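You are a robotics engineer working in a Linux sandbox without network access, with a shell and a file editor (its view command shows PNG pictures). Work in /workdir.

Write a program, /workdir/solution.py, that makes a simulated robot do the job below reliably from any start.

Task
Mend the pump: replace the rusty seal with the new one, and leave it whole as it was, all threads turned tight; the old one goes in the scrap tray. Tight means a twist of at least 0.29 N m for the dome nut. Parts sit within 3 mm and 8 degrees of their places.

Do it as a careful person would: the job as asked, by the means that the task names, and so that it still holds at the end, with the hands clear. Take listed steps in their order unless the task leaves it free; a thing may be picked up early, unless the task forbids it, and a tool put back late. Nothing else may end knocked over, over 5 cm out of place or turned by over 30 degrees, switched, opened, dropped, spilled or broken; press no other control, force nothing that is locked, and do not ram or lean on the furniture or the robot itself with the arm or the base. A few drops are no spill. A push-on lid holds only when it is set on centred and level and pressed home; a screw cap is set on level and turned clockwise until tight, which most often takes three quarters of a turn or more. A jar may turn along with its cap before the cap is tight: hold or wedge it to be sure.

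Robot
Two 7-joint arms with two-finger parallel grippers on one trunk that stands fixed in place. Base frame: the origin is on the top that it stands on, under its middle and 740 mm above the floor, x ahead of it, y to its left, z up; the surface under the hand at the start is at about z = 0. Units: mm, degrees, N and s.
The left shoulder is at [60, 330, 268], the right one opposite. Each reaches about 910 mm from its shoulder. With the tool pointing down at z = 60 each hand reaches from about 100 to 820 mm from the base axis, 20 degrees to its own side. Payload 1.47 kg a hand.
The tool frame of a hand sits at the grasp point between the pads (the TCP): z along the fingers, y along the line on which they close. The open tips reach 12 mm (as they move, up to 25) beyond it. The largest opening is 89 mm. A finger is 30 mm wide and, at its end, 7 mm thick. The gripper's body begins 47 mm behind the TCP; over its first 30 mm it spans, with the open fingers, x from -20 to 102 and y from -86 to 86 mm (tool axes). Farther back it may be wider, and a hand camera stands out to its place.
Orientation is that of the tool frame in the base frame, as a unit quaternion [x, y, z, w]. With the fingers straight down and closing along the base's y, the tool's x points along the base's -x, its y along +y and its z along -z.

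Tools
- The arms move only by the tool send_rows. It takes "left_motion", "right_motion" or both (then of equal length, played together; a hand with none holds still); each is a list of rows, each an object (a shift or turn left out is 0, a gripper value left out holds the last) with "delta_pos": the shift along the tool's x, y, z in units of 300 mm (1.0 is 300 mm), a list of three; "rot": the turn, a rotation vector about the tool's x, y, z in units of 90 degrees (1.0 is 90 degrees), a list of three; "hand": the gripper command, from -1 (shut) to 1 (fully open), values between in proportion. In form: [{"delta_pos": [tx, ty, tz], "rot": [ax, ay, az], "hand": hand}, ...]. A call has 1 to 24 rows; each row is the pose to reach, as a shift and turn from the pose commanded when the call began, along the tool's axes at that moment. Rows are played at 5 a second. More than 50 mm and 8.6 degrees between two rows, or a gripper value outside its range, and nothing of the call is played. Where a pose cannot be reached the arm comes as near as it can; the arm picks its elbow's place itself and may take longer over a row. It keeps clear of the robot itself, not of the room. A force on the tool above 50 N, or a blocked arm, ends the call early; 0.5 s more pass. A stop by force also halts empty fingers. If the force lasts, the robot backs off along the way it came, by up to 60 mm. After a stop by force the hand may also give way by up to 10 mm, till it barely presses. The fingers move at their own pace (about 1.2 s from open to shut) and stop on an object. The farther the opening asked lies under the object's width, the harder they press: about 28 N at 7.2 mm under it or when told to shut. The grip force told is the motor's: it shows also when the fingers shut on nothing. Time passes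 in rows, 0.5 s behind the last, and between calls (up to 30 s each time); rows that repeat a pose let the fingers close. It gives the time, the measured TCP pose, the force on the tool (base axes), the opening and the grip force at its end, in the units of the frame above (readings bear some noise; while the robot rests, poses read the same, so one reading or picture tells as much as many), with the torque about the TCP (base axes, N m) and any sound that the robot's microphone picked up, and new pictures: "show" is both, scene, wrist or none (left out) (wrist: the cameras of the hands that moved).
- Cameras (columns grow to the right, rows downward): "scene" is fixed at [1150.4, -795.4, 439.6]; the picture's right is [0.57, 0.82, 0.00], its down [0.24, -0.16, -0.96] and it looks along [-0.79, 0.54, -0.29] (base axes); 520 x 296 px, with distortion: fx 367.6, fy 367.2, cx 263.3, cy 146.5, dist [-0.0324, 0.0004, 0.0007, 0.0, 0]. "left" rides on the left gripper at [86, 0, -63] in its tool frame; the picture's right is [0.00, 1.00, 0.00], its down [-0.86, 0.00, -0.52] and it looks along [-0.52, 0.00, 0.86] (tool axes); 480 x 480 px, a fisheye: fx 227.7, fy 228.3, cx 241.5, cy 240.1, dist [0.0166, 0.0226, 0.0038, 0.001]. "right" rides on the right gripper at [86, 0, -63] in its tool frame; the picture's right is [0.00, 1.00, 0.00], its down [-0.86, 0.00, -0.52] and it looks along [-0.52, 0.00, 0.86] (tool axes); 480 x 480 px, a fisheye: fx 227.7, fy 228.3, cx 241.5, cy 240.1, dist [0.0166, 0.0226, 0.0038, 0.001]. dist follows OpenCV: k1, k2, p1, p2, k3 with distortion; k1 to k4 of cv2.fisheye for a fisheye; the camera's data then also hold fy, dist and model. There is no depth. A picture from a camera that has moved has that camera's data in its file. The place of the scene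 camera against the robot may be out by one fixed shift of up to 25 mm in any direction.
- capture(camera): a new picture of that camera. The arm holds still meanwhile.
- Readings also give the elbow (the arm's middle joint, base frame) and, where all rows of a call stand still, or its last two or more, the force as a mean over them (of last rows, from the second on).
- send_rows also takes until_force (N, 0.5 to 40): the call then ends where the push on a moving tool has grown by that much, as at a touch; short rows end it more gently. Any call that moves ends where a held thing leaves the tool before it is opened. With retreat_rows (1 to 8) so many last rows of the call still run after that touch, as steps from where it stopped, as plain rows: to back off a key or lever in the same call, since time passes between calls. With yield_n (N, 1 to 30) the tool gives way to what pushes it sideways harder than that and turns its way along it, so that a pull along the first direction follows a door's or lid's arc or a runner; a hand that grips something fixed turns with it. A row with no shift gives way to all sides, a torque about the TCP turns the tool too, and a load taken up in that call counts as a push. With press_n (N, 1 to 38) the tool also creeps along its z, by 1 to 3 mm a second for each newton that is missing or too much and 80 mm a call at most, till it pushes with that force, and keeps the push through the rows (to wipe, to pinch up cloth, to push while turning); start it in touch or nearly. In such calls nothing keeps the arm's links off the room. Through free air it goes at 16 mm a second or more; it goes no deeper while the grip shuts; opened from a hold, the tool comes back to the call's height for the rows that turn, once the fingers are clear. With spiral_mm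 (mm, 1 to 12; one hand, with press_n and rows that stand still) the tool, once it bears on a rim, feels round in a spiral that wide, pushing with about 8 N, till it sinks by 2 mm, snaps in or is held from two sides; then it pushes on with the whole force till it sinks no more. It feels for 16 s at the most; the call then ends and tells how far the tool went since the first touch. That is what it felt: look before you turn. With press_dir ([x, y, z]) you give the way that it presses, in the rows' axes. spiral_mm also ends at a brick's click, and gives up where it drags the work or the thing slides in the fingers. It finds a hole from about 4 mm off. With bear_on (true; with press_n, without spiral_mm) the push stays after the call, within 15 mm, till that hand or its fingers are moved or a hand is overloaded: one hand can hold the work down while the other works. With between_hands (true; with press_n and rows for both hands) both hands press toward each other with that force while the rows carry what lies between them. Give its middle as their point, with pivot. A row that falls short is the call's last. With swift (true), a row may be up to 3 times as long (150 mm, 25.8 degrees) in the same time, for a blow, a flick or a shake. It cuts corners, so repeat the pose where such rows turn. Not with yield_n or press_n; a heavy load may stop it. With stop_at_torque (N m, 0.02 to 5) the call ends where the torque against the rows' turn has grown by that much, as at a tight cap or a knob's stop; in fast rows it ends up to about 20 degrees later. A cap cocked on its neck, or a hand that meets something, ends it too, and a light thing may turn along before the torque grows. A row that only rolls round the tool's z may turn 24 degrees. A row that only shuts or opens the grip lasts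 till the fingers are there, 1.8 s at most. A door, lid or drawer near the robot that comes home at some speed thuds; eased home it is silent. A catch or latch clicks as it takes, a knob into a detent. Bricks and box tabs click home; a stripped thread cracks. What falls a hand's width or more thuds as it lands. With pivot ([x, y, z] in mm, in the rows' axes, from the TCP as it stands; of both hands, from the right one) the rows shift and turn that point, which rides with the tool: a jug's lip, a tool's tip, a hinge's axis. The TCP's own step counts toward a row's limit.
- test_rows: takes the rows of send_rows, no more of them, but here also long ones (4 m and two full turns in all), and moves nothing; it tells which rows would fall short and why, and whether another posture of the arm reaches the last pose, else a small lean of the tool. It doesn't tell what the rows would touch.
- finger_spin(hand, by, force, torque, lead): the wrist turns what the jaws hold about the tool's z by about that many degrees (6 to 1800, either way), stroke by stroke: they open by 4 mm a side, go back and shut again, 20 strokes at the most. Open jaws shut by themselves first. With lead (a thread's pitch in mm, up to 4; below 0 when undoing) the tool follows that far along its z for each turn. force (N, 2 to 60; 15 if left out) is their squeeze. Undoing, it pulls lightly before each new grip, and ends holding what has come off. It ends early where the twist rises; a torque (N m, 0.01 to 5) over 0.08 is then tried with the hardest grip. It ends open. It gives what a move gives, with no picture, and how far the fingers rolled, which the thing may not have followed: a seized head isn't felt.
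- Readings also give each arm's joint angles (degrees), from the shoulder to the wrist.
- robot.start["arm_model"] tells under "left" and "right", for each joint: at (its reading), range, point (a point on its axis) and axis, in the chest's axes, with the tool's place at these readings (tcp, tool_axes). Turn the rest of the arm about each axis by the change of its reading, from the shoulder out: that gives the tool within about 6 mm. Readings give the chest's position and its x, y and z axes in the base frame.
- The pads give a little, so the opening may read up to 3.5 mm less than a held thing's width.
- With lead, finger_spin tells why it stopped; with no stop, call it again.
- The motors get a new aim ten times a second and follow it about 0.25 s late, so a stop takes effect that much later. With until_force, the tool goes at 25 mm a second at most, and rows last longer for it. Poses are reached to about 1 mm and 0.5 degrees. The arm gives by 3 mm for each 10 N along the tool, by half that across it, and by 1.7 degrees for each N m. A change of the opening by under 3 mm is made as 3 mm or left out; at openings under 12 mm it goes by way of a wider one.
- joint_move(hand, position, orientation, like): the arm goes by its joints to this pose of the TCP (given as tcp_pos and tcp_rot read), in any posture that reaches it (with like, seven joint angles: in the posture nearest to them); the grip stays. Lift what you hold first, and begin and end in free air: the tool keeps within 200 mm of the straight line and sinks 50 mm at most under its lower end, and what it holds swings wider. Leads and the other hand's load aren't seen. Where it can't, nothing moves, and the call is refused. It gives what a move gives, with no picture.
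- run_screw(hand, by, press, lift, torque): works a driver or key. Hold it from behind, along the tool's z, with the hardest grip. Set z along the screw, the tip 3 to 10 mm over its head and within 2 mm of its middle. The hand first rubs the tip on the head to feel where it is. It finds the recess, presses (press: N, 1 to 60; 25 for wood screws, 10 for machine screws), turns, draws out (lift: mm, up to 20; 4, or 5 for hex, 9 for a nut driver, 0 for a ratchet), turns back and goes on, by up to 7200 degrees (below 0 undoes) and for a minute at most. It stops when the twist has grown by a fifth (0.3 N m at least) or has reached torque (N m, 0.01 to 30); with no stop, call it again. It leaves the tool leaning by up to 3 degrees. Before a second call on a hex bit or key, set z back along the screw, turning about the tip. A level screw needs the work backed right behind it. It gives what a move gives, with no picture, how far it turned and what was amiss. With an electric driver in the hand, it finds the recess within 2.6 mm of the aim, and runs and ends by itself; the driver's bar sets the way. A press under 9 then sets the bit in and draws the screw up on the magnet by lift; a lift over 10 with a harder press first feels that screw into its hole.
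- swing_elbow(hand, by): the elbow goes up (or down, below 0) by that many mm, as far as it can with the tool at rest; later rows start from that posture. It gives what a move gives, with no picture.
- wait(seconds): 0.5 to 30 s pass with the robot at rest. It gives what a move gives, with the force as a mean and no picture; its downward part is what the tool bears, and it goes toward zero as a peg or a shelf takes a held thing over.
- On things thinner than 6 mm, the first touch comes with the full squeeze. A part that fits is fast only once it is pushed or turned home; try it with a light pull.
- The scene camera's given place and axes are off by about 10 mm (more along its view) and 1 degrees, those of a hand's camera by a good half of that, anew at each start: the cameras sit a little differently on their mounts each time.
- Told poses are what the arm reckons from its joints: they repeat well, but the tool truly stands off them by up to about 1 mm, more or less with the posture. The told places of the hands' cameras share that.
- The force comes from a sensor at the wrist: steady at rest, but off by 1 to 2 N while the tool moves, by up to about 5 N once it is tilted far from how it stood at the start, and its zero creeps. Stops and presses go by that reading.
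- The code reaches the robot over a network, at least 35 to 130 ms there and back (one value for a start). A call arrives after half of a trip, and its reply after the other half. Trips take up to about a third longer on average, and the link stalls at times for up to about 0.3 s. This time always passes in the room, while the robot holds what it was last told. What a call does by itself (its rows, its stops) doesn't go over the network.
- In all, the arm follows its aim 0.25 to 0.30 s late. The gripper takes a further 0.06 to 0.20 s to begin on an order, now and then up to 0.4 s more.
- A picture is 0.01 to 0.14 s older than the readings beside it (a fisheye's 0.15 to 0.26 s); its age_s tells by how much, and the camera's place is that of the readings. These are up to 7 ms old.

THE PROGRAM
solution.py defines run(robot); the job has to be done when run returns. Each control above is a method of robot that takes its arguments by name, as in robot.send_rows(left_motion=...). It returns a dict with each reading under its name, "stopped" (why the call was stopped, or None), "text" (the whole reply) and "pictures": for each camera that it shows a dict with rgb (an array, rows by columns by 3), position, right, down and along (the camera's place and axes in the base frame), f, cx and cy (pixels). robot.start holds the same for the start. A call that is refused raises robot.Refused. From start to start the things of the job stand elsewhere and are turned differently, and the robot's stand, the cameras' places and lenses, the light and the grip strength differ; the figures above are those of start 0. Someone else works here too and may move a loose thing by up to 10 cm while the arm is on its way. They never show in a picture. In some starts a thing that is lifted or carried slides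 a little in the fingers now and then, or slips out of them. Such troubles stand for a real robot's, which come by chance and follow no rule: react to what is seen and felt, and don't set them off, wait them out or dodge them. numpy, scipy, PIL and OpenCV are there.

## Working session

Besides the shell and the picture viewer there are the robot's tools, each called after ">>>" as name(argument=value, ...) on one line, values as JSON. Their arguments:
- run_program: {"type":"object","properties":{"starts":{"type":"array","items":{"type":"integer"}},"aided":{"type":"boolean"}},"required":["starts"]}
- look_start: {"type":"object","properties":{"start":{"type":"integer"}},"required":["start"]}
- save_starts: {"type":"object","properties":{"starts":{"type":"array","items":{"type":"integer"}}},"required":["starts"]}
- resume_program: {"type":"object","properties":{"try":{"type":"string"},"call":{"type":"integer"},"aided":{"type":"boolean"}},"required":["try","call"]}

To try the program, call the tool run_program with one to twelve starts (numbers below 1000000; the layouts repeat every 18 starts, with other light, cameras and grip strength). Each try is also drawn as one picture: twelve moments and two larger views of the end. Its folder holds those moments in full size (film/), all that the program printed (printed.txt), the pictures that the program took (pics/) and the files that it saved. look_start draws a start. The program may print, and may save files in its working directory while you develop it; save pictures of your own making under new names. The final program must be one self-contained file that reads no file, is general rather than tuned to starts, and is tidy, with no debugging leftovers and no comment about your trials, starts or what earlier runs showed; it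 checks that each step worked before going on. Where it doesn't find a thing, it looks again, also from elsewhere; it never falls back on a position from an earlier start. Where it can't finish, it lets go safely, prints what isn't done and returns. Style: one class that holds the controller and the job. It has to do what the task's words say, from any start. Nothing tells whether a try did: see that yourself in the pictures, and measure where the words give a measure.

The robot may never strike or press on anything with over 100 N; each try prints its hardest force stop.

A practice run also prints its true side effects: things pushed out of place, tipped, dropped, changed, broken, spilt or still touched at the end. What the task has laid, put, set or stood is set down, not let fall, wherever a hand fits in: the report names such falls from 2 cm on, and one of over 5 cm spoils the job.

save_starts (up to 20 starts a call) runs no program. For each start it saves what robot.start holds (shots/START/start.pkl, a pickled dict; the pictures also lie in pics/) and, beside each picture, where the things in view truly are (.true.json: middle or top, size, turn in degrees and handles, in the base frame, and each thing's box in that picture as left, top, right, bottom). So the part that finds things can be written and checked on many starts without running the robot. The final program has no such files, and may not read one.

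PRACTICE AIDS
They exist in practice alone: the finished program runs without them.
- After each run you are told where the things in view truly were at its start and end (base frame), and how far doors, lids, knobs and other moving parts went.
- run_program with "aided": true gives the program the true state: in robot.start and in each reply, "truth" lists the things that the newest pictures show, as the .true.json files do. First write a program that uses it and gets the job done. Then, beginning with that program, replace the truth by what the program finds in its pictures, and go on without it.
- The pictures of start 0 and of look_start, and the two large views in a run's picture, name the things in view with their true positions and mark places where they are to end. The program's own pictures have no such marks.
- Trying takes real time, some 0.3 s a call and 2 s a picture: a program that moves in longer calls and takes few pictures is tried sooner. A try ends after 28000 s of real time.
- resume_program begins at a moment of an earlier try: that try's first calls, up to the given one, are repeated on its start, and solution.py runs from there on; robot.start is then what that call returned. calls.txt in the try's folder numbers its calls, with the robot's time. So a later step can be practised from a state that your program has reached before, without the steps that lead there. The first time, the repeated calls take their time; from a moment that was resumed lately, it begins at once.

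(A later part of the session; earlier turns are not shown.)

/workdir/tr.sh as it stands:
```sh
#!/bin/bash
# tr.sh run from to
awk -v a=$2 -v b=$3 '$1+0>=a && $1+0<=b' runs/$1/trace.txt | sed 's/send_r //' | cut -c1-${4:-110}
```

>>> run_program(starts=[37,44,40,49,38,41,46,50,36,43,48,45])

```text
start 37: the program ran to its end; ended at 1547 s after 766 calls; force stops 0; side effects: none; picture: runs/042_start37/film.png
truly, at the start (base frame, mm): new seal middle [319.0, 9.0, 9.0], turned -69.0 degrees; impeller middle [389.0, -247.0, 133.0], turned 135.0 degrees; dome nut middle [389.0, -247.0, 152.0], turned 135.0 degrees; rusty seal middle [389.0, -247.0, 115.0], turned 135.0 degrees; scrap tray top [537.0, -481.0, 4.0], turned 135.0 degrees; coolant pump middle [389.0, -247.0, 76.0], turned 135.0 degrees; spares board middle [198.0, -85.0, 6.0], turned 135.0 degrees; scrap tray middle [537.0, -481.0, 14.0], turned 135.0 degrees; leaflet middle [405.0, -719.0, 133.0], turned 152.0 degrees
truly, at the end (base frame, mm): new seal middle [389.0, -247.0, 115.0], turned -65.0 degrees; impeller middle [389.0, -247.0, 133.0], turned 134.0 degrees; dome nut middle [389.0, -247.0, 152.0], turned -77.0 degrees; rusty seal middle [537.0, -480.0, 13.0], turned -165.0 degrees; scrap tray top [537.0, -480.0, 4.0], turned 135.0 degrees; scrap tray middle [537.0, -480.0, 14.0], turned 135.0 degrees; coolant pump middle [389.0, -247.0, 76.0], turned 135.0 degrees; leaflet middle [405.0, -719.0, 133.0], turned 152.0 degrees; pump spanner middle [696.0, -314.0, 25.0], turned 118.0 degrees; spanner rest middle [697.0, -314.0, 11.0], turned 118.0 degrees
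22 t55 axis [ 388.8 -248.2] yaw 45.1  seal [318.   8.] tray [ 533.5 -476.5]
30 t69 proud dome nut -0.9 0.0
64 t118 wring 1 [0.08, 0.14, 0.24, 0.17, 0.14, -0.02, 0.08, 0.01] 17.2
   ! 182 heard: thud stopped in row 19 (right hand): the held thing left the tool; the commanded pose is now the measured one
Setback: stopped in row 19 (right hand): the held thing left the tool; the commanded pose is now the measured one
197 t489 reach rusty seal [ 528.4 -447.7   13. ] 227 -25.0
211 t518 set_down rusty seal [ 652. -404.] 123 -25.0
   ! 212 stopped in row 8 (right hand): the held thing left the tool; the commanded pose is now the measured one
Setback: stopped in row 8 (right hand): the held thing left the tool; the commanded pose is now the measured one
232 t556 locate rusty seal right [ 508.4 -464.5   13. ] [ 0.  0. -1.] 
257 t607 locate rusty seal right [ 647.  -395.5    9. ] [ 0.  0. -1.] 
   ! 510 heard: thud stopped in row 15 (right hand): the held thing left the tool; the commanded pose is now the measured one
Setback: stopped in row 15 (right hand): the held thing left the tool; the commanded pose is now the measured one
541 t1061 locate dome nut right [ 546.  -279.     8.5] [-1.  -0.2  0. ] 
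571 t1125 locate dome nut right [ 601.5 -347.5    8.5] [ 0.5 -0.9  0. ] 
571 t1125 reach dome nut [ 596.5 -338.8    8.5] 120 -25.0
583 t1150 set_down dome nut [ 602. -346.] 128 50.0
740 t1535 tighten 0.36 calls 78 yaw 94
The pump is mended.
elbow min -298 z 455 J3 44 t 1547.4 calls 748 cpu 70

start 44: the program ran to its end; ended at 1181 s after 565 calls; force stops 0; side effects: none; picture: runs/042_start44/film.png
truly, at the start (base frame, mm): new seal middle [303.0, 52.0, 21.0], turned -41.0 degrees; impeller middle [389.0, -247.0, 133.0], turned 135.0 degrees; dome nut middle [389.0, -247.0, 152.0], turned 135.0 degrees; rusty seal middle [389.0, -247.0, 115.0], turned 135.0 degrees; scrap tray top [537.0, -481.0, 4.0], turned 135.0 degrees; leaflet middle [260.0, -650.0, 133.0], turned 128.0 degrees; scrap tray middle [537.0, -481.0, 14.0], turned 135.0 degrees; spares board middle [266.0, 8.0, 6.0], turned 130.0 degrees; coolant pump middle [389.0, -247.0, 76.0], turned 135.0 degrees
truly, at the end (base frame, mm): new seal middle [389.0, -247.0, 115.0], turned -37.0 degrees; impeller middle [389.0, -247.0, 133.0], turned 135.0 degrees; dome nut middle [389.0, -247.0, 152.0], turned 66.0 degrees; rusty seal middle [538.0, -480.0, 13.0], turned 135.0 degrees; scrap tray top [538.0, -481.0, 4.0], turned 135.0 degrees; scrap tray middle [538.0, -481.0, 14.0], turned 135.0 degrees; coolant pump middle [389.0, -247.0, 76.0], turned 135.0 degrees; pump spanner middle [688.0, -367.0, 25.0], turned 121.0 degrees; leaflet middle [260.0, -650.0, 133.0], turned 128.0 degrees; spanner rest middle [688.0, -367.0, 11.0], turned 121.0 degrees
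25 t57 axis [ 388.5 -246.8] yaw 44.7  seal [304.  56.] tray [ 530.5 -475.6]
59 t107 wring 1 [0.07, 0.02, 0.07, 0.19, -0.03, -0.05, -0.09, 0.02] 17.2
552 t1172 tighten 0.41 calls 72 yaw 169
The pump is mended.
elbow min -297 z 479 J3 52 t 1180.7 calls 557 cpu 31

start 40: the program ran to its end; ended at 1109 s after 544 calls; force stops 0; side effects: none; picture: runs/042_start40/film.png
truly, at the start (base frame, mm): new seal middle [274.0, 6.0, 21.0], turned 98.0 degrees; impeller middle [318.0, -177.0, 133.0], turned 135.0 degrees; dome nut middle [318.0, -177.0, 152.0], turned 135.0 degrees; rusty seal middle [318.0, -177.0, 115.0], turned 135.0 degrees; scrap tray top [467.0, -410.0, 4.0], turned 135.0 degrees; coolant pump middle [318.0, -177.0, 76.0], turned 135.0 degrees; leaflet middle [342.0, -612.0, 133.0], turned 134.0 degrees; spares board middle [223.0, 15.0, 6.0], turned 152.0 degrees; scrap tray middle [467.0, -410.0, 14.0], turned 135.0 degrees; pump spanner middle [542.0, -326.0, 25.0], turned 123.0 degrees; spanner rest middle [542.0, -326.0, 11.0], turned 123.0 degrees
truly, at the end (base frame, mm): new seal middle [319.0, -176.0, 115.0], turned 116.0 degrees; impeller middle [319.0, -177.0, 133.0], turned 135.0 degrees; dome nut middle [318.0, -177.0, 152.0], turned 123.0 degrees; rusty seal middle [467.0, -410.0, 13.0], turned 105.0 degrees; scrap tray top [467.0, -410.0, 4.0], turned 135.0 degrees; leaflet middle [342.0, -612.0, 133.0], turned 134.0 degrees; scrap tray middle [467.0, -410.0, 14.0], turned 135.0 degrees; pump spanner middle [542.0, -326.0, 25.0], turned 123.0 degrees; spanner rest middle [542.0, -326.0, 11.0], turned 123.0 degrees
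24 t55 axis [ 317.8 -176.6] yaw 44.6  seal [274.  12.] tray [ 463.5 -407.5]
31 t68 proud dome nut -1.2 0.0
55 t102 wring 1 [0.25, 0.34, 0.12, 0.1, 0.2, 0.09, 0.12, 0.02] 17.2
   ! 406 stopped in row 3 (right hand): the held thing left the tool; the commanded pose is now the measured one
523 t1097 tighten 0.42 calls 39 yaw 226
The pump is mended.
elbow min -319 z 415 J3 47 t 1109.2 calls 530 cpu 37

start 49: the program ran to its end; ended at 1434 s after 723 calls; force stops 0; side effects: none; picture: runs/042_start49/film.png
truly, at the start (base frame, mm): new seal middle [361.0, -50.0, 9.0], turned -6.0 degrees; impeller middle [354.0, -212.0, 133.0], turned 135.0 degrees; dome nut middle [354.0, -212.0, 152.0], turned 135.0 degrees; rusty seal middle [354.0, -212.0, 115.0], turned 135.0 degrees; scrap tray top [502.0, -445.0, 4.0], turned 135.0 degrees; leaflet middle [308.0, -615.0, 133.0], turned 123.0 degrees; coolant pump middle [354.0, -212.0, 76.0], turned 135.0 degrees; scrap tray middle [502.0, -445.0, 14.0], turned 135.0 degrees; pump spanner middle [542.0, -316.0, 25.0], turned 122.0 degrees
truly, at the end (base frame, mm): new seal middle [354.0, -212.0, 115.0], turned -54.0 degrees; impeller middle [354.0, -212.0, 133.0], turned 133.0 degrees; dome nut middle [354.0, -212.0, 152.0], turned 94.0 degrees; rusty seal middle [502.0, -444.0, 13.0], turned 105.0 degrees; scrap tray top [502.0, -445.0, 4.0], turned 135.0 degrees; scrap tray middle [502.0, -445.0, 14.0], turned 135.0 degrees; leaflet middle [308.0, -615.0, 133.0], turned 123.0 degrees; pump spanner middle [542.0, -316.0, 25.0], turned 122.0 degrees; spanner rest middle [542.0, -316.0, 11.0], turned 122.0 degrees; coolant pump middle [354.0, -212.0, 76.0], turned 135.0 degrees
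23 t54 axis [ 354.9 -212.5] yaw 45.0  seal [362. -50.] tray [ 500.5 -442.5]
65 t112 wring 1 [0.33, 0.18, 0.21, 0.09, 0.13, 0.02, -0.02, 0.02] 17.3
Setback: the jaws shut to 0 mm, not on the new seal
   ! 321 heard: thud stopped in row 14 (right hand): the held thing left the tool; the commanded pose is now the measured one
Setback: stopped in row 14 (right hand): the held thing left the tool; the commanded pose is now the measured one
   ! 558 stopped in row 2 (right hand): the held thing left the tool; the commanded pose is now the measured one
699 t1424 tighten 0.42 calls 51 yaw 200
The pump is mended.
elbow min -327 z 417 J3 47 t 1434.4 calls 705 cpu 68

start 38: the program ran to its end; ended at 1390 s after 667 calls; force stops 0; side effects: none; picture: runs/042_start38/film.png
truly, at the start (base frame, mm): new seal middle [186.0, -186.0, 21.0], turned 50.0 degrees; impeller middle [389.0, -247.0, 133.0], turned 135.0 degrees; dome nut middle [389.0, -247.0, 152.0], turned 135.0 degrees; rusty seal middle [389.0, -247.0, 115.0], turned 135.0 degrees; scrap tray top [537.0, -481.0, 4.0], turned 135.0 degrees; leaflet middle [300.0, -663.0, 133.0], turned 136.0 degrees; scrap tray middle [537.0, -481.0, 14.0], turned 135.0 degrees; coolant pump middle [389.0, -247.0, 76.0], turned 135.0 degrees
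truly, at the end (base frame, mm): new seal middle [389.0, -248.0, 115.0], turned 70.0 degrees; impeller middle [389.0, -247.0, 133.0], turned 133.0 degrees; dome nut middle [389.0, -247.0, 152.0], turned 27.0 degrees; rusty seal middle [538.0, -482.0, 13.0], turned 135.0 degrees; scrap tray top [538.0, -481.0, 4.0], turned 135.0 degrees; scrap tray middle [538.0, -481.0, 14.0], turned 135.0 degrees; coolant pump middle [389.0, -247.0, 76.0], turned 135.0 degrees; leaflet middle [300.0, -663.0, 133.0], turned 136.0 degrees; pump spanner middle [575.0, -218.0, 25.0], turned 118.0 degrees; spanner rest middle [575.0, -218.0, 11.0], turned 118.0 degrees
23 t55 axis [ 389.4 -248.1] yaw 44.7  seal [ 184. -186.] tray [ 532.5 -476.5]
58 t106 wring 1 [0.31, 0.17, 0.29, 0.08, 0.18, 0.07, 0.01, 0.01] 17.2
   ! 66 heard: thud stopped in row 18 (right hand): the held thing left the tool; the commanded pose is now the measured one
Setback: stopped in row 18 (right hand): the held thing left the tool; the commanded pose is now the measured one
248 t581 locate new seal left [ 187.  -186.5   21. ] [0. 0. 1.] 
   ! 263 stopped in row 10 (left hand): the held thing left the tool; the commanded pose is now the measured one
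Setback: stopped in row 10 (left hand): the held thing left the tool; the commanded pose is now the measured one
284 t657 locate new seal left [ 209.6 -111.9   21. ] [0. 0. 1.] 
   ! 408 stopped in row 12 (right hand): the held thing left the tool; the commanded pose is now the measured one
Setback: stopped in row 12 (right hand): the held thing left the tool; the commanded pose is now the measured one
653 t1381 tighten 0.44 calls 69 yaw 79
The pump is mended.
elbow min -295 z 418 J3 46 t 1390.1 calls 659 cpu 66

start 41: the program ran to its end; ended at 1455 s after 690 calls; force stops 0; side effects: none; picture: runs/042_start41/film.png
truly, at the start (base frame, mm): new seal middle [171.0, -171.0, 9.0], turned 151.0 degrees; impeller middle [389.0, -247.0, 133.0], turned 135.0 degrees; dome nut middle [389.0, -247.0, 152.0], turned 135.0 degrees; rusty seal middle [389.0, -247.0, 115.0], turned 135.0 degrees; scrap tray top [537.0, -481.0, 4.0], turned 135.0 degrees; leaflet middle [361.0, -630.0, 133.0], turned 144.0 degrees; coolant pump middle [389.0, -247.0, 76.0], turned 135.0 degrees; spares board middle [204.0, -60.0, 6.0], turned 104.0 degrees; scrap tray middle [537.0, -481.0, 14.0], turned 135.0 degrees
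truly, at the end (base frame, mm): new seal middle [389.0, -247.0, 115.0], turned 173.0 degrees; impeller middle [389.0, -247.0, 133.0], turned 133.0 degrees; dome nut middle [389.0, -247.0, 152.0], turned 72.0 degrees; rusty seal middle [538.0, -482.0, 13.0], turned -127.0 degrees; scrap tray top [537.0, -481.0, 4.0], turned 135.0 degrees; leaflet middle [361.0, -630.0, 133.0], turned 144.0 degrees; scrap tray middle [537.0, -481.0, 14.0], turned 135.0 degrees; coolant pump middle [389.0, -247.0, 76.0], turned 135.0 degrees; pump spanner middle [640.0, -322.0, 25.0], turned 170.0 degrees; spanner rest middle [640.0, -322.0, 11.0], turned 170.0 degrees
23 t55 axis [ 388.4 -247.5] yaw 45.5  seal [ 168. -170.] tray [ 533. -476.]
58 t107 wring 1 [0.27, 0.12, 0.27, 0.07, 0.17, 0.05, 0.05, 0.03] 17.2
   ! 179 stopped in row 7 (right hand): the held thing left the tool; the commanded pose is now the measured one
Setback: stopped in row 7 (right hand): the held thing left the tool; the commanded pose is now the measured one
285 t652 locate new seal left [ 169.5 -171.     9. ] [0. 0. 1.] 
285 t652 reach new seal [ 169.9 -181.     9. ] 92 35.0
297 t684 set_down new seal [334.  46.] 104 35.0
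   ! 330 stopped in row 8 (right hand): the held thing left the tool; the commanded pose is now the measured one
Setback: stopped in row 8 (right hand): the held thing left the tool; the commanded pose is now the measured one
670 t1445 tighten 0.46 calls 66 yaw 177
The pump is mended.
elbow min -295 z 414 J3 75 t 1454.8 calls 676 cpu 62

start 46: the program ran to its end; ended at 1352 s after 634 calls; force stops 0; side effects: none; picture: runs/042_start46/film.png
truly, at the start (base frame, mm): new seal middle [230.0, -191.0, 9.0], turned -110.0 degrees; impeller middle [389.0, -247.0, 133.0], turned 135.0 degrees; dome nut middle [389.0, -247.0, 152.0], turned 135.0 degrees; rusty seal middle [389.0, -247.0, 115.0], turned 135.0 degrees; scrap tray top [537.0, -481.0, 4.0], turned 135.0 degrees; leaflet middle [294.0, -578.0, 133.0], turned 114.0 degrees; coolant pump middle [389.0, -247.0, 76.0], turned 135.0 degrees; scrap tray middle [537.0, -481.0, 14.0], turned 135.0 degrees; spares board middle [154.0, -112.0, 6.0], turned 164.0 degrees; pump spanner middle [633.0, -375.0, 25.0], turned 125.0 degrees; spanner rest middle [633.0, -375.0, 11.0], turned 125.0 degrees
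truly, at the end (base frame, mm): new seal middle [389.0, -247.0, 115.0], turned -151.0 degrees; impeller middle [389.0, -247.0, 133.0], turned 133.0 degrees; dome nut middle [389.0, -247.0, 152.0], turned 27.0 degrees; rusty seal middle [539.0, -482.0, 13.0], turned 135.0 degrees; scrap tray top [538.0, -481.0, 4.0], turned 135.0 degrees; leaflet middle [294.0, -578.0, 133.0], turned 114.0 degrees; scrap tray middle [538.0, -481.0, 14.0], turned 135.0 degrees; pump spanner middle [633.0, -375.0, 25.0], turned 125.0 degrees; coolant pump middle [389.0, -247.0, 76.0], turned 135.0 degrees; spanner rest middle [633.0, -375.0, 11.0], turned 125.0 degrees
23 t56 axis [ 388.8 -247.9] yaw 44.8  seal [ 228. -192.] tray [ 532. -476.]
57 t106 wring 1 [0.24, 0.33, 0.17, 0.26, 0.2, 0.1, 0.08, 0.03] 17.2
   ! 123 heard: thud stopped in row 15 (right hand): the held thing left the tool; the commanded pose is now the measured one
Setback: stopped in row 15 (right hand): the held thing left the tool; the commanded pose is now the measured one
276 t625 locate new seal left [ 230.  -190.5    9. ] [0. 0. 1.] 
622 t1343 tighten 0.38 calls 76 yaw 78
The pump is mended.
elbow min -299 z 419 J3 56 t 1352.3 calls 628 cpu 60

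start 50: the program ran to its end; ended at 1193 s after 596 calls; force stops 0; side effects: none; picture: runs/042_start50/film.png
truly, at the start (base frame, mm): new seal middle [252.0, -117.0, 16.0], turned -22.0 degrees; impeller middle [389.0, -247.0, 133.0], turned 135.0 degrees; dome nut middle [389.0, -247.0, 152.0], turned 135.0 degrees; rusty seal middle [389.0, -247.0, 115.0], turned 135.0 degrees; scrap tray top [537.0, -481.0, 4.0], turned 135.0 degrees; coolant pump middle [389.0, -247.0, 76.0], turned 135.0 degrees; spares board middle [139.0, -135.0, 6.0], turned 148.0 degrees; leaflet middle [343.0, -634.0, 133.0], turned 123.0 degrees
truly, at the end (base frame, mm): new seal middle [389.0, -247.0, 115.0], turned -36.0 degrees; impeller middle [389.0, -247.0, 133.0], turned 134.0 degrees; dome nut middle [389.0, -247.0, 152.0], turned 43.0 degrees; rusty seal middle [538.0, -481.0, 13.0], turned 135.0 degrees; scrap tray top [538.0, -481.0, 4.0], turned 135.0 degrees; leaflet middle [343.0, -634.0, 133.0], turned 123.0 degrees; scrap tray middle [538.0, -481.0, 14.0], turned 135.0 degrees; pump spanner middle [631.0, -376.0, 25.0], turned 156.0 degrees; coolant pump middle [389.0, -247.0, 76.0], turned 135.0 degrees; spanner rest middle [631.0, -376.0, 11.0], turned 156.0 degrees
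22 t54 axis [ 389.2 -247.3] yaw 44.9  seal [ 254. -118.] tray [ 532. -476.]
55 t101 wring 1 [0.17, 0.3, 0.14, 0.22, 0.19, 0.05, 0.13, 0.04] 17.3
134 t383 proud rusty seal 0.8 0.0
224 t517 locate new seal left [ 252.  -118.    16.3] [ 0.4 -0.3  0.9] 
587 t1186 tighten 0.4 calls 83 yaw 91
The pump is mended.
elbow min -300 z 416 J3 43 t 1193.2 calls 592 cpu 39

start 36: the program ran to its end; ended at 1706 s after 904 calls; force stops 0; side effects: none; picture: runs/042_start36/film.png
truly, at the start (base frame, mm): new seal middle [390.0, -75.0, 9.0], turned -23.0 degrees; impeller middle [389.0, -247.0, 133.0], turned 135.0 degrees; dome nut middle [389.0, -247.0, 152.0], turned 135.0 degrees; rusty seal middle [389.0, -247.0, 115.0], turned 135.0 degrees; scrap tray top [537.0, -481.0, 4.0], turned 135.0 degrees; leaflet middle [340.0, -646.0, 133.0], turned 136.0 degrees; coolant pump middle [389.0, -247.0, 76.0], turned 135.0 degrees; spares board middle [198.0, -85.0, 6.0], turned 135.0 degrees; scrap tray middle [537.0, -481.0, 14.0], turned 135.0 degrees
truly, at the end (base frame, mm): new seal middle [389.0, -247.0, 115.0], turned -65.0 degrees; impeller middle [389.0, -247.0, 133.0], turned 131.0 degrees; dome nut middle [389.0, -247.0, 152.0], turned 64.0 degrees; rusty seal middle [537.0, -480.0, 13.0], turned 135.0 degrees; scrap tray top [537.0, -481.0, 4.0], turned 135.0 degrees; scrap tray middle [537.0, -481.0, 14.0], turned 135.0 degrees; leaflet middle [340.0, -646.0, 133.0], turned 136.0 degrees; coolant pump middle [389.0, -247.0, 76.0], turned 135.0 degrees; pump spanner middle [665.0, -340.0, 25.0], turned 166.0 degrees; spanner rest middle [665.0, -340.0, 11.0], turned 165.0 degrees
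 0.02, 0.05, 0.02] 17.2
   ! 236 stopped in row 9 (right hand): the held thing left the tool; the commanded pose is now the measured one
Setback: stopped in row 9 (right hand): the held thing left the tool; the commanded pose is now the measured one
   ! 266 heard: thud stopped in row 19 (right hand): the held thing left the tool; the commanded pose is now the measured one
Setback: stopped in row 19 (right hand): the held thing left the tool; the commanded pose is now the measured one
284 t624 locate new seal right [492.4 -92.8  15. ] [-1.   0.2  0. ] 
284 t624 reach new seal [502.2 -94.5  15. ] 350 -25.0
299 t661 set_down new seal [ 634. -634.] 182 50.0
   ! 301 stopped in row 5 (right hand): the held thing left the tool; the commanded pose is now the measured one
Setback: stopped in row 5 (right hand): the held thing left the tool; the commanded pose is now the measured one
327 t707 locate new seal right [334.4 -71.7  13. ] [ 0.  0. -1.] 
327 t707 reach new seal [324.5 -70.5  13. ] 173 -25.0
339 t739 set_down new seal [ 634. -634.] 102 50.0
   ! 343 heard: thud stopped in row 22 (right hand): the held thing left the tool; the commanded pose is now the measured one
Setback: stopped in row 22 (right hand): the held thing left the tool; the commanded pose is now the measured one
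   ! 385 stopped in row 20 (right hand): the held thing left the tool; the commanded pose is now the measured one
Setback: stopped in row 20 (right hand): the held thing left the tool; the commanded pose is now the measured one
   ! 453 stopped in row 19 (right hand): the held thing left the tool; the commanded pose is now the measured one
Setback: stopped in row 19 (right hand): the held thing left the tool; the commanded pose is now the measured one
   ! 489 stopped in row 19 (right hand): the held thing left the tool; the commanded pose is now the measured one
Setback: stopped in row 19 (right hand): the held thing left the tool; the commanded pose is now the measured one
   ! 664 stopped in row 2 (right hand): the held thing left the tool; the commanded pose is now the measured one
   ! 671 stopped in row 2 (right hand): the held thing left the tool; the commanded pose is now the measured one
685 t1301 proud impeller 6.4 25
   ! 725 stopped in row 4 (right hand): the held thing left the tool; the commanded pose is now the measured one
731 t1351 proud dome nut -5.9 0.0
871 t1695 tighten 0.42 calls 68 yaw 59
The pump is mended.
elbow min -295 z 416 J3 54 t 1706.4 calls 879 cpu 93

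start 43: the program ran to its end; ended at 1298 s after 655 calls; force stops 0; side effects: none; picture: runs/042_start43/film.png
truly, at the start (base frame, mm): new seal middle [276.0, -90.0, 15.0], turned -29.0 degrees; impeller middle [389.0, -247.0, 133.0], turned 135.0 degrees; dome nut middle [389.0, -247.0, 152.0], turned 135.0 degrees; rusty seal middle [389.0, -247.0, 115.0], turned 135.0 degrees; scrap tray top [537.0, -481.0, 4.0], turned 135.0 degrees; leaflet middle [434.0, -691.0, 133.0], turned 142.0 degrees; scrap tray middle [537.0, -481.0, 14.0], turned 135.0 degrees; coolant pump middle [389.0, -247.0, 76.0], turned 135.0 degrees; pump spanner middle [601.0, -328.0, 25.0], turned 124.0 degrees; spanner rest middle [601.0, -328.0, 11.0], turned 124.0 degrees; spares board middle [188.0, -63.0, 6.0], turned 146.0 degrees
truly, at the end (base frame, mm): new seal middle [389.0, -248.0, 115.0], turned 5.0 degrees; impeller middle [389.0, -248.0, 133.0], turned 132.0 degrees; dome nut middle [389.0, -247.0, 152.0], turned 67.0 degrees; rusty seal middle [537.0, -481.0, 13.0], turned 135.0 degrees; scrap tray top [538.0, -481.0, 4.0], turned 135.0 degrees; scrap tray middle [538.0, -481.0, 14.0], turned 135.0 degrees; leaflet middle [434.0, -691.0, 133.0], turned 142.0 degrees; pump spanner middle [602.0, -328.0, 25.0], turned 124.0 degrees; coolant pump middle [389.0, -247.0, 76.0], turned 135.0 degrees; spanner rest middle [602.0, -328.0, 11.0], turned 124.0 degrees
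24 t56 axis [ 388.6 -248.3] yaw 45.4  seal [278. -94.] tray [ 533.7 -476.4]
64 t113 wring 1 [0.21, 0.34, 0.29, 0.05, 0.03, 0.06, 0.08, 0.05] 17.1
   ! 124 heard: thud stopped in row 14 (right hand): the held thing left the tool; the commanded pose is now the measured one
Setback: stopped in row 14 (right hand): the held thing left the tool; the commanded pose is now the measured one
257 t596 locate new seal right [277.  -91.   16.3] [ 0.4 -0.3  0.9] 
630 t1283 tighten 0.4 calls 72 yaw 61
The pump is mended.
elbow min -298 z 504 J3 44 t 1298.4 calls 643 cpu 61

start 48: the program ran to its end; ended at 1632 s after 766 calls; force stops 0; side effects: none; picture: runs/042_start48/film.png
truly, at the start (base frame, mm): new seal middle [252.0, -164.0, 15.0], turned -161.0 degrees; impeller middle [389.0, -247.0, 133.0], turned 135.0 degrees; dome nut middle [389.0, -247.0, 152.0], turned 135.0 degrees; rusty seal middle [389.0, -247.0, 115.0], turned 135.0 degrees; scrap tray top [537.0, -481.0, 4.0], turned 135.0 degrees; leaflet middle [334.0, -588.0, 133.0], turned 140.0 degrees; coolant pump middle [389.0, -247.0, 76.0], turned 135.0 degrees
truly, at the end (base frame, mm): new seal middle [389.0, -248.0, 115.0], turned 26.0 degrees; impeller middle [389.0, -247.0, 133.0], turned 134.0 degrees; dome nut middle [389.0, -247.0, 152.0], turned 44.0 degrees; rusty seal middle [540.0, -483.0, 13.0], turned -165.0 degrees; scrap tray top [540.0, -482.0, 4.0], turned 135.0 degrees; leaflet middle [334.0, -588.0, 133.0], turned 140.0 degrees; pump spanner middle [573.0, -349.0, 25.0], turned 145.0 degrees; scrap tray middle [540.0, -482.0, 14.0], turned 135.0 degrees; spanner rest middle [573.0, -349.0, 11.0], turned 145.0 degrees; coolant pump middle [389.0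, -247.0, 76.0], turned 135.0 degrees
23 t56 axis [ 388.5 -247.5] yaw 44.6  seal [ 254. -164.] tray [ 530.5 -475.5]
59 t112 wring 1 [0.22, 0.36, 0.16, 0.07, 0.16, 0.05, 0.03, 0.01] 17.2
   ! 177 heard: thud stopped in row 10 (right hand): the held thing left the tool; the commanded pose is now the measured one
Setback: stopped in row 10 (right hand): the held thing left the tool; the commanded pose is now the measured one
   ! 242 stopped in row 1 (right hand): the held thing left the tool; the commanded pose is now the measured one
Setback: stopped in row 1 (right hand): the held thing left the tool; the commanded pose is now the measured one
Setback: the fingers came down on something at the rusty seal
380 t843 locate new seal left [ 252.5 -164.    14.3] [ 0.4 -0.3  0.9] 
750 t1622 tighten 0.37 calls 89 yaw 93
The pump is mended.
elbow min -300 z 416 J3 48 t 1631.9 calls 757 cpu 78

start 45: the program ran to its end; ended at 1841 s after 950 calls; force stops 0; side effects: none; picture: runs/042_start45/film.png
truly, at the start (base frame, mm): new seal middle [284.0, 77.0, 21.0], turned -75.0 degrees; impeller middle [389.0, -247.0, 133.0], turned 135.0 degrees; dome nut middle [389.0, -247.0, 152.0], turned 135.0 degrees; rusty seal middle [389.0, -247.0, 115.0], turned 135.0 degrees; scrap tray top [537.0, -481.0, 4.0], turned 135.0 degrees; coolant pump middle [389.0, -247.0, 76.0], turned 135.0 degrees; spares board middle [260.0, 10.0, 6.0], turned 113.0 degrees; leaflet middle [321.0, -676.0, 133.0], turned 141.0 degrees
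truly, at the end (base frame, mm): new seal middle [389.0, -247.0, 115.0], turned -83.0 degrees; impeller middle [389.0, -248.0, 133.0], turned 131.0 degrees; dome nut middle [389.0, -247.0, 152.0], turned 84.0 degrees; rusty seal middle [538.0, -483.0, 13.0], turned -74.0 degrees; scrap tray top [538.0, -483.0, 4.0], turned 135.0 degrees; scrap tray middle [538.0, -483.0, 14.0], turned 135.0 degrees; coolant pump middle [389.0, -247.0, 76.0], turned 135.0 degrees; pump spanner middle [629.0, -331.0, 25.0], turned 147.0 degrees; leaflet middle [321.0, -676.0, 133.0], turned 141.0 degrees; spanner rest middle [630.0, -329.0, 11.0], turned 150.0 degrees
23 t55 axis [ 389.2 -247.1] yaw 45.3  seal [280.  82.] tray [ 534.5 -474.5]
56 t103 wring 1 [0.3, 0.25, 0.14, 0.23, 0.15, 0.15, -0.0, -0.01] 17.2
   ! 170 heard: thud stopped in row 19 (right hand): the held thing left the tool; the commanded pose is now the measured one
Setback: stopped in row 19 (right hand): the held thing left the tool; the commanded pose is now the measured one
185 t461 locate rusty seal right [ 539.5 -439.6   21. ] [1.  0.2 0. ] 
185 t461 reach rusty seal [ 529.7 -441.3   21. ] 190 -25.0
Setback: the fingers came down on something at the rusty seal
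205 t504 locate rusty seal right [ 543.  -437.6   29. ] [-1.  0.  0.] 
   ! 216 stopped in row 2 (right hand): the held thing left the tool; the commanded pose is now the measured one
234 t564 locate rusty seal right [ 667.5 -438.    17. ] [0.6 0.8 0. ] 
234 t564 reach rusty seal [ 661.1 -445.7   17. ] 230 -25.0
245 t591 set_down rusty seal [ 672. -442.] 200 50.0
   ! 307 stopped in row 9 (right hand): the held thing left the tool; the commanded pose is now the measured one
Setback: stopped in row 9 (right hand): the held thing left the tool; the commanded pose is now the measured one
   ! 371 heard: thud stopped in row 10 (right hand): the held thing left the tool; the commanded pose is now the measured one
Setback: stopped in row 10 (right hand): the held thing left the tool; the commanded pose is now the measured one
   ! 442 heard: thud stopped in row 4 (right hand): the held thing left the tool; the commanded pose is now the measured one
Setback: stopped in row 4 (right hand): the held thing left the tool; the commanded pose is now the measured one
   ! 467 stopped in row 5 (right hand): the held thing left the tool; the commanded pose is now the measured one
Setback: stopped in row 5 (right hand): the held thing left the tool; the commanded pose is now the measured one
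479 t1031 reach rusty seal [ 517.7 -460.5   13. ] 275 -8.0
493 t1058 set_down rusty seal [ 672. -442.] 120 -8.0
911 t1832 tighten 0.38 calls 81 yaw 78
The pump is mended.
elbow min -294 z 386 J3 67 t 1841.4 calls 917 cpu 127
```

```bash
cd /workdir; for r in 042_start36 042_start45; do echo == $r; grep -v '^#' runs/$r/trace.txt | grep -B2 'left the tool' | sed 's/send_r //; s/ the commanded pose.*//; s/stopped in //; s/(right hand): the held thing left the tool;/LEFT/; s/ e-\?[0-9]*\/[0-9]* J[-0-9\/]*//' | cut -c1-125; done; echo; ./tr.sh 042_start36 722 732 110
```

```text
== 042_start36
234 529.8 r [390.2, -75.8, 40.5] y168 F [0.1, 0.2, -0.2] Tz 0.0 w 34.0 l0 
235 531.4 r [390.2, -75.8, 40.3] y168 F [0.0, 0.2, -0.1] Tz 0.0 w 34.0 l0 
236 533.6 r [389.4, -75.9, 102.1] y168 F [-0.3, 0.1, -0.1] Tz 0.0 w 0.0 l0 U row 9 LEFT
--
264 586.7 r [394.2, -64.4, 40.1] y169 F [-0.1, 0.1, -0.4] Tz 0.0 w 33.2 l-0 
265 590.2 r [394.3, -63.9, 132.4] y169 F [-0.3, 0.3, -0.2] Tz 0.0 w 33.2 l0 
266 594.4 r [551.4, -202.8, 138.2] y148 F [-0.2, 0.4, 0.1] Tz 0.0 w 0.0 l-0 U heard: thud row 19 LEFT
--
299 660.8 r [492.7, -92.4, 44.5] y350 F [-0.5, 1.0, 0.6] Tz -0.05 w 32.8 l-25 
300 663.7 r [463.9, -88.1, 108.1] y350 F [-0.8, 0.8, 0.6] Tz -0.04 w 32.8 l-25 
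301 665.3 r [464.4, -88.2, 130.5] y350 F [0.2, 0.2, 0.0] Tz -0.01 w 0.0 l-4 U row 5 LEFT
--
341 743.9 r [363.2, -74.5, 135.8] y173 F [-0.1, 0.3, -0.6] Tz 0.0 w 33.2 l0 
342 744.8 swing_ r [363.2, -74.5, 135.6] y173 F [-0.1, 0.3, -0.7] Tz 0.0 w 33.2 l0 
343 749.7 r [564.1, -253.7, 135.4] y144 F [0.0, 0.2, -0.1] Tz 0.0 w 0.0 l-0 U heard: thud row 22 LEFT
--
383 818.6 r [664.5, -277.3, 40.4] y95 F [0.0, 0.2, -0.5] Tz -0.01 w 33.2 l0 
384 820.6 r [665.1, -277.2, 79.7] y95 F [0.0, 0.2, -0.4] Tz -0.01 w 33.2 l0 
385 824.9 r [653.5, -574.5, 79.2] y101 F [0.0, 0.5, -0.2] Tz 0.0 w 0.0 l-0 U row 20 LEFT
--
451 943.9 r [633.3, -629.6, 26.6] y57 F [-0.2, 0.3, -0.5] Tz 0.01 w 34.0 l0 
452 946.1 r [633.1, -629.6, 80.1] y57 F [-0.2, 0.1, -0.4] Tz 0.0 w 34.0 l0 
453 950.3 r [548.8, -387.3, 138.2] y103 F [-0.2, 0.1, -0.2] Tz 0.0 w 0.0 l1 U row 19 LEFT
--
487 1017.8 r [632.8, -380.3, 39.9] y85 F [-0.1, 0.4, -0.5] Tz 0.0 w 33.5 l0 
488 1019.7 r [632.5, -380.8, 80.9] y85 F [-0.2, 0.1, -0.5] Tz -0.01 w 33.5 l0 
489 1023.7 r [634.3, -632.4, 80.7] y102 F [-0.1, 0.0, -0.1] Tz 0.0 w 0.0 l0 U row 19 LEFT
--
662 1273.6 r [389.7, -246.9, 174.9] y144 F [-4.2, -0.2, 18.0] Tz -0.02 w 17.6 l0 
663 1275.2 r [388.7, -248.3, 171.6] y144 F [-5.3, -2.8, 20.2] Tz -0.03 w 24.8 l0 
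664 1276.5 r [389.4, -246.7, 174.4] y144 F [-0.1, 1.7, 2.5] Tz -0.01 w 16.8 l1 U row 2 LEFT
--
669 1281.5 r [390.2, -246.5, 173.9] y144 F [-6.4, -1.8, 22.3] Tz -0.01 w 18.0 l0 
670 1283.4 r [390.2, -246.5, 173.4] y144 F [-3.9, -0.7, 21.8] Tz 0.0 w 16.8 l0 
671 1285.4 r [390.8, -246.2, 174.3] y144 F [-0.8, -0.2, 2.6] Tz -0.01 w 18.8 l0 U row 2 LEFT
--
723 1341.6 r [388.2, -247.2, 167.2] y144 F [4.7, 0.0, 0.4] Tz 0.01 w 9.6 l0 
724 1342.6 r [388.2, -247.2, 167.2] y144 F [2.5, -0.2, 1.9] Tz 0.01 w 9.6 l0 
725 1343.8 r [387.7, -247.4, 193.2] y144 F [-0.2, 0.0, 0.2] Tz 0.01 w 12.4 l0 U row 4 LEFT
== 042_start45
168 429.4 r [389.8, -247.0, 169.4] y135 F [-0.2, -0.1, -0.3] Tz -0.01 w 32.8 l0 
169 431.8 r [390.2, -247.4, 200.2] y135 F [0.0, 0.1, -0.5] Tz -0.01 w 32.8 l0 
170 436.1 r [537.5, -444.6, 168.6] y83 F [0.0, -0.1, -0.1] Tz -0.01 w 0.0 l0 U heard: thud row 19 LEFT
--
214 525.2 r [535.6, -445.4, 45.6] y228 F [0.4, 0.0, -0.3] Tz -0.01 w 55.9 l-0 
215 526.8 r [535.6, -445.4, 45.6] y228 F [0.3, 0.1, -0.3] Tz 0.0 w 55.9 l-0 
216 528.0 r [535.7, -445.1, 46.7] y228 F [0.1, -0.1, 1.6] Tz -0.01 w 17.9 l-0 U row 2 LEFT
--
305 706.5 r [672.0, -442.3, 26.4] y75 F [-0.1, 0.1, 0.5] Tz -0.02 w 33.5 l0 
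306 708.7 r [672.2, -442.8, 79.3] y75 F [0.1, -0.1, -0.7] Tz -0.02 w 33.5 l-0 
307 711.0 r [561.9, -444.8, 153.7] y81 F [0.2, 0.4, -0.1] Tz -0.02 w 0.0 l-0 U row 9 LEFT
--
369 824.7 r [671.1, -441.8, 25.6] y75 F [-0.3, 0.3, 0.2] Tz -0.01 w 34.1 l-0 
370 826.9 r [671.2, -441.4, 80.5] y75 F [0.0, 0.5, -0.6] Tz -0.02 w 34.1 l-0 
371 829.4 r [549.5, -443.5, 161.7] y82 F [-0.2, 0.1, -0.2] Tz -0.02 w 0.0 l0 U heard: thud row 10 LEFT
--
439 955.2 r [511.1, -455.6, 170.2] y143 F [0.2, 0.3, -0.6] Tz -0.02 w 34.1 l-0 
440 956.2 r [511.2, -455.6, 170.2] y143 F [0.2, 0.2, -0.6] Tz -0.02 w 34.1 l-0 
442 957.8 r [525.0, -471.3, 120.4] y139 F [0.7, -0.3, 0.2] Tz -0.03 w 0.0 l-0 U heard: thud row 4 LEFT
--
465 1006.0 r [522.2, -457.5, 45.4] y184 F [0.6, 0.3, -0.7] Tz -0.03 w 32.8 l-0 
466 1007.6 r [522.1, -457.5, 45.1] y184 F [0.7, 0.4, -0.6] Tz -0.02 w 32.8 l-0 
467 1009.2 r [522.3, -457.5, 79.9] y184 F [0.6, 0.0, -0.2] Tz -0.02 w 0.0 l-0 U row 5 LEFT

722 1340.6 r [388.2, -247.2, 167.2] y144 F [3.4, 2.1, 2.3] Tz 0.02 w 9.6 e-254/559 J28/-22/-13 l0 
723 1341.6 r [388.2, -247.2, 167.2] y144 F [4.7, 0.0, 0.4] Tz 0.01 w 9.6 e-254/559 J28/-22/-13 l0 
724 1342.6 r [388.2, -247.2, 167.2] y144 F [2.5, -0.2, 1.9] Tz 0.01 w 9.6 e-253/559 J28/-22/-13 l0 
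725 1343.8 r [387.7, -247.4, 193.2] y144 F [-0.2, 0.0, 0.2] Tz 0.01 w 12.4 e-264/556 J27/-24/-12 l0 U stopped 
726 1344.6 r [387.3, -247.4, 199.8] y144 F [0.0, 0.1, 0.1] Tz 0.01 w 12.4 e-266/556 J27/-25/-12 l0 
727 1346.0 r [388.3, -247.5, 199.8] y144 F [0.0, 0.2, 0.0] Tz 0.0 w 0.0 e-265/556 J27/-24/-12 l0 
728 1347.0 r [388.3, -247.5, 199.9] y144 F [0.1, 0.1, 0.2] Tz 0.0 w 0.0 e-265/556 J27/-24/-12 l0 
729 1348.0 r [388.5, -247.4, 194.8] y144 F [-0.1, 0.3, 0.2] Tz 0.01 w 0.0 e-263/557 J27/-24/-12 l0 
730 1349.4 r [388.3, -247.3, 179.7] y144 F [0.1, 0.4, 0.2] Tz 0.0 w 0.0 e-257/558 J27/-23/-12 l0 
731 1350.6 r [388.6, -247.6, 200.5] y144 F [0.1, 0.2, 0.1] Tz -0.01 w 0.0 e-265/556 J27/-25/-12 l0 
732 1354.2 r [659.1, -420.1, 78.7] y76 F [0.1, 0.2, 0.2] Tz 0.01 w 88.8 e-28/470 J8/38/-21 l-0 
```

```bash
cd /workdir && ls && grep -n "ATTEMPTS" src/*.py && grep -n "def feel_height" -A48 src/e_job.py
```

```text
__pycache__
build.sh
core.py
dev
geo.py
mont.py
old
ov0a.png
ov0b.png
ov1a.png
ov1b.png
ov2a.png
ov2b.png
pics
runs
shots
solution.py
src
start0
tmp.png
tr.sh
src/a_head.py:41:ATTEMPTS = 8
src/e_job.py:390:        for attempt in range(ATTEMPTS):
126:    def feel_height(self, part, press=0.0, gap=17.0):
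127-        """How far the part's top stands above its right height; far below 0 if it is not there.
128-
129-        It is felt with a fingertip on each side of the shaft, the nut with the fingers shut."""
130-        gap = 0.0 if part is NUT else gap
131-        self.over_pump(gap)
132-        self.jaws(gap)
133-        self.home_in(at(self.axis, 195))
134-        right = part.seat + part.height + tip_reach(gap)
135-        if self.touch(right - 7) and press:
136-            self.push(press)
137-        proud = self.pos[2] - right
138-        self.relax()
139-        self.move(at(self.axis, 200), speed=60)
140-        return proud - self.as_found.get(part.seat, 0.0)
141-
142-    def close_on_shaft(self, part, proud=0.0):
143-        """Grips a part on the shaft by two of its flats."""
144-        self.over_pump(part.opening, self.easy_yaw(self.axis, self.pump_yaw + 90, part.facet))
145-        self.jaws(part.opening)
146-        level = part.seat + proud + part.bite + tip_reach(part.width)
147-        self.home_in(at(self.axis, 195))
148-        if self.touch(level, force=6):
149-            raise Setback(f"the fingers met something above the {part.name}")
150-        self.home_in(at(self.axis, level))
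151-        self.grip(part)
152-        self.upright_lean = 0.0
153-        self.relax()
154-        self.find_flats(part)
155-
156-    def regrip(self, part, yaw):
157-        level = self.pos[2]
158-        self.jaws(part.width + 11)
159-        self.move(at(self.axis, level), yaw)
160-        self.grip(part)
161-        self.relax()
162-
163-    def find_flats(self, part):
164-        """Turns the grip till the jaws lie on two flats, going by their opening."""
165-        way, corners = 1, part.width / np.cos(np.radians(part.facet / 2))
166-        for _ in range(5):
167-            width = self.width
168-            if width < part.width + 0.45:
169-                return
170-            off = part.facet / 2 - np.degrees(np.arccos(min((width + 0.1) / corners, 1.0)))
171-            self.regrip(part, self.yaw + way * off)
172-            if self.width > width - 0.2:
173-                way = -way
174-
```

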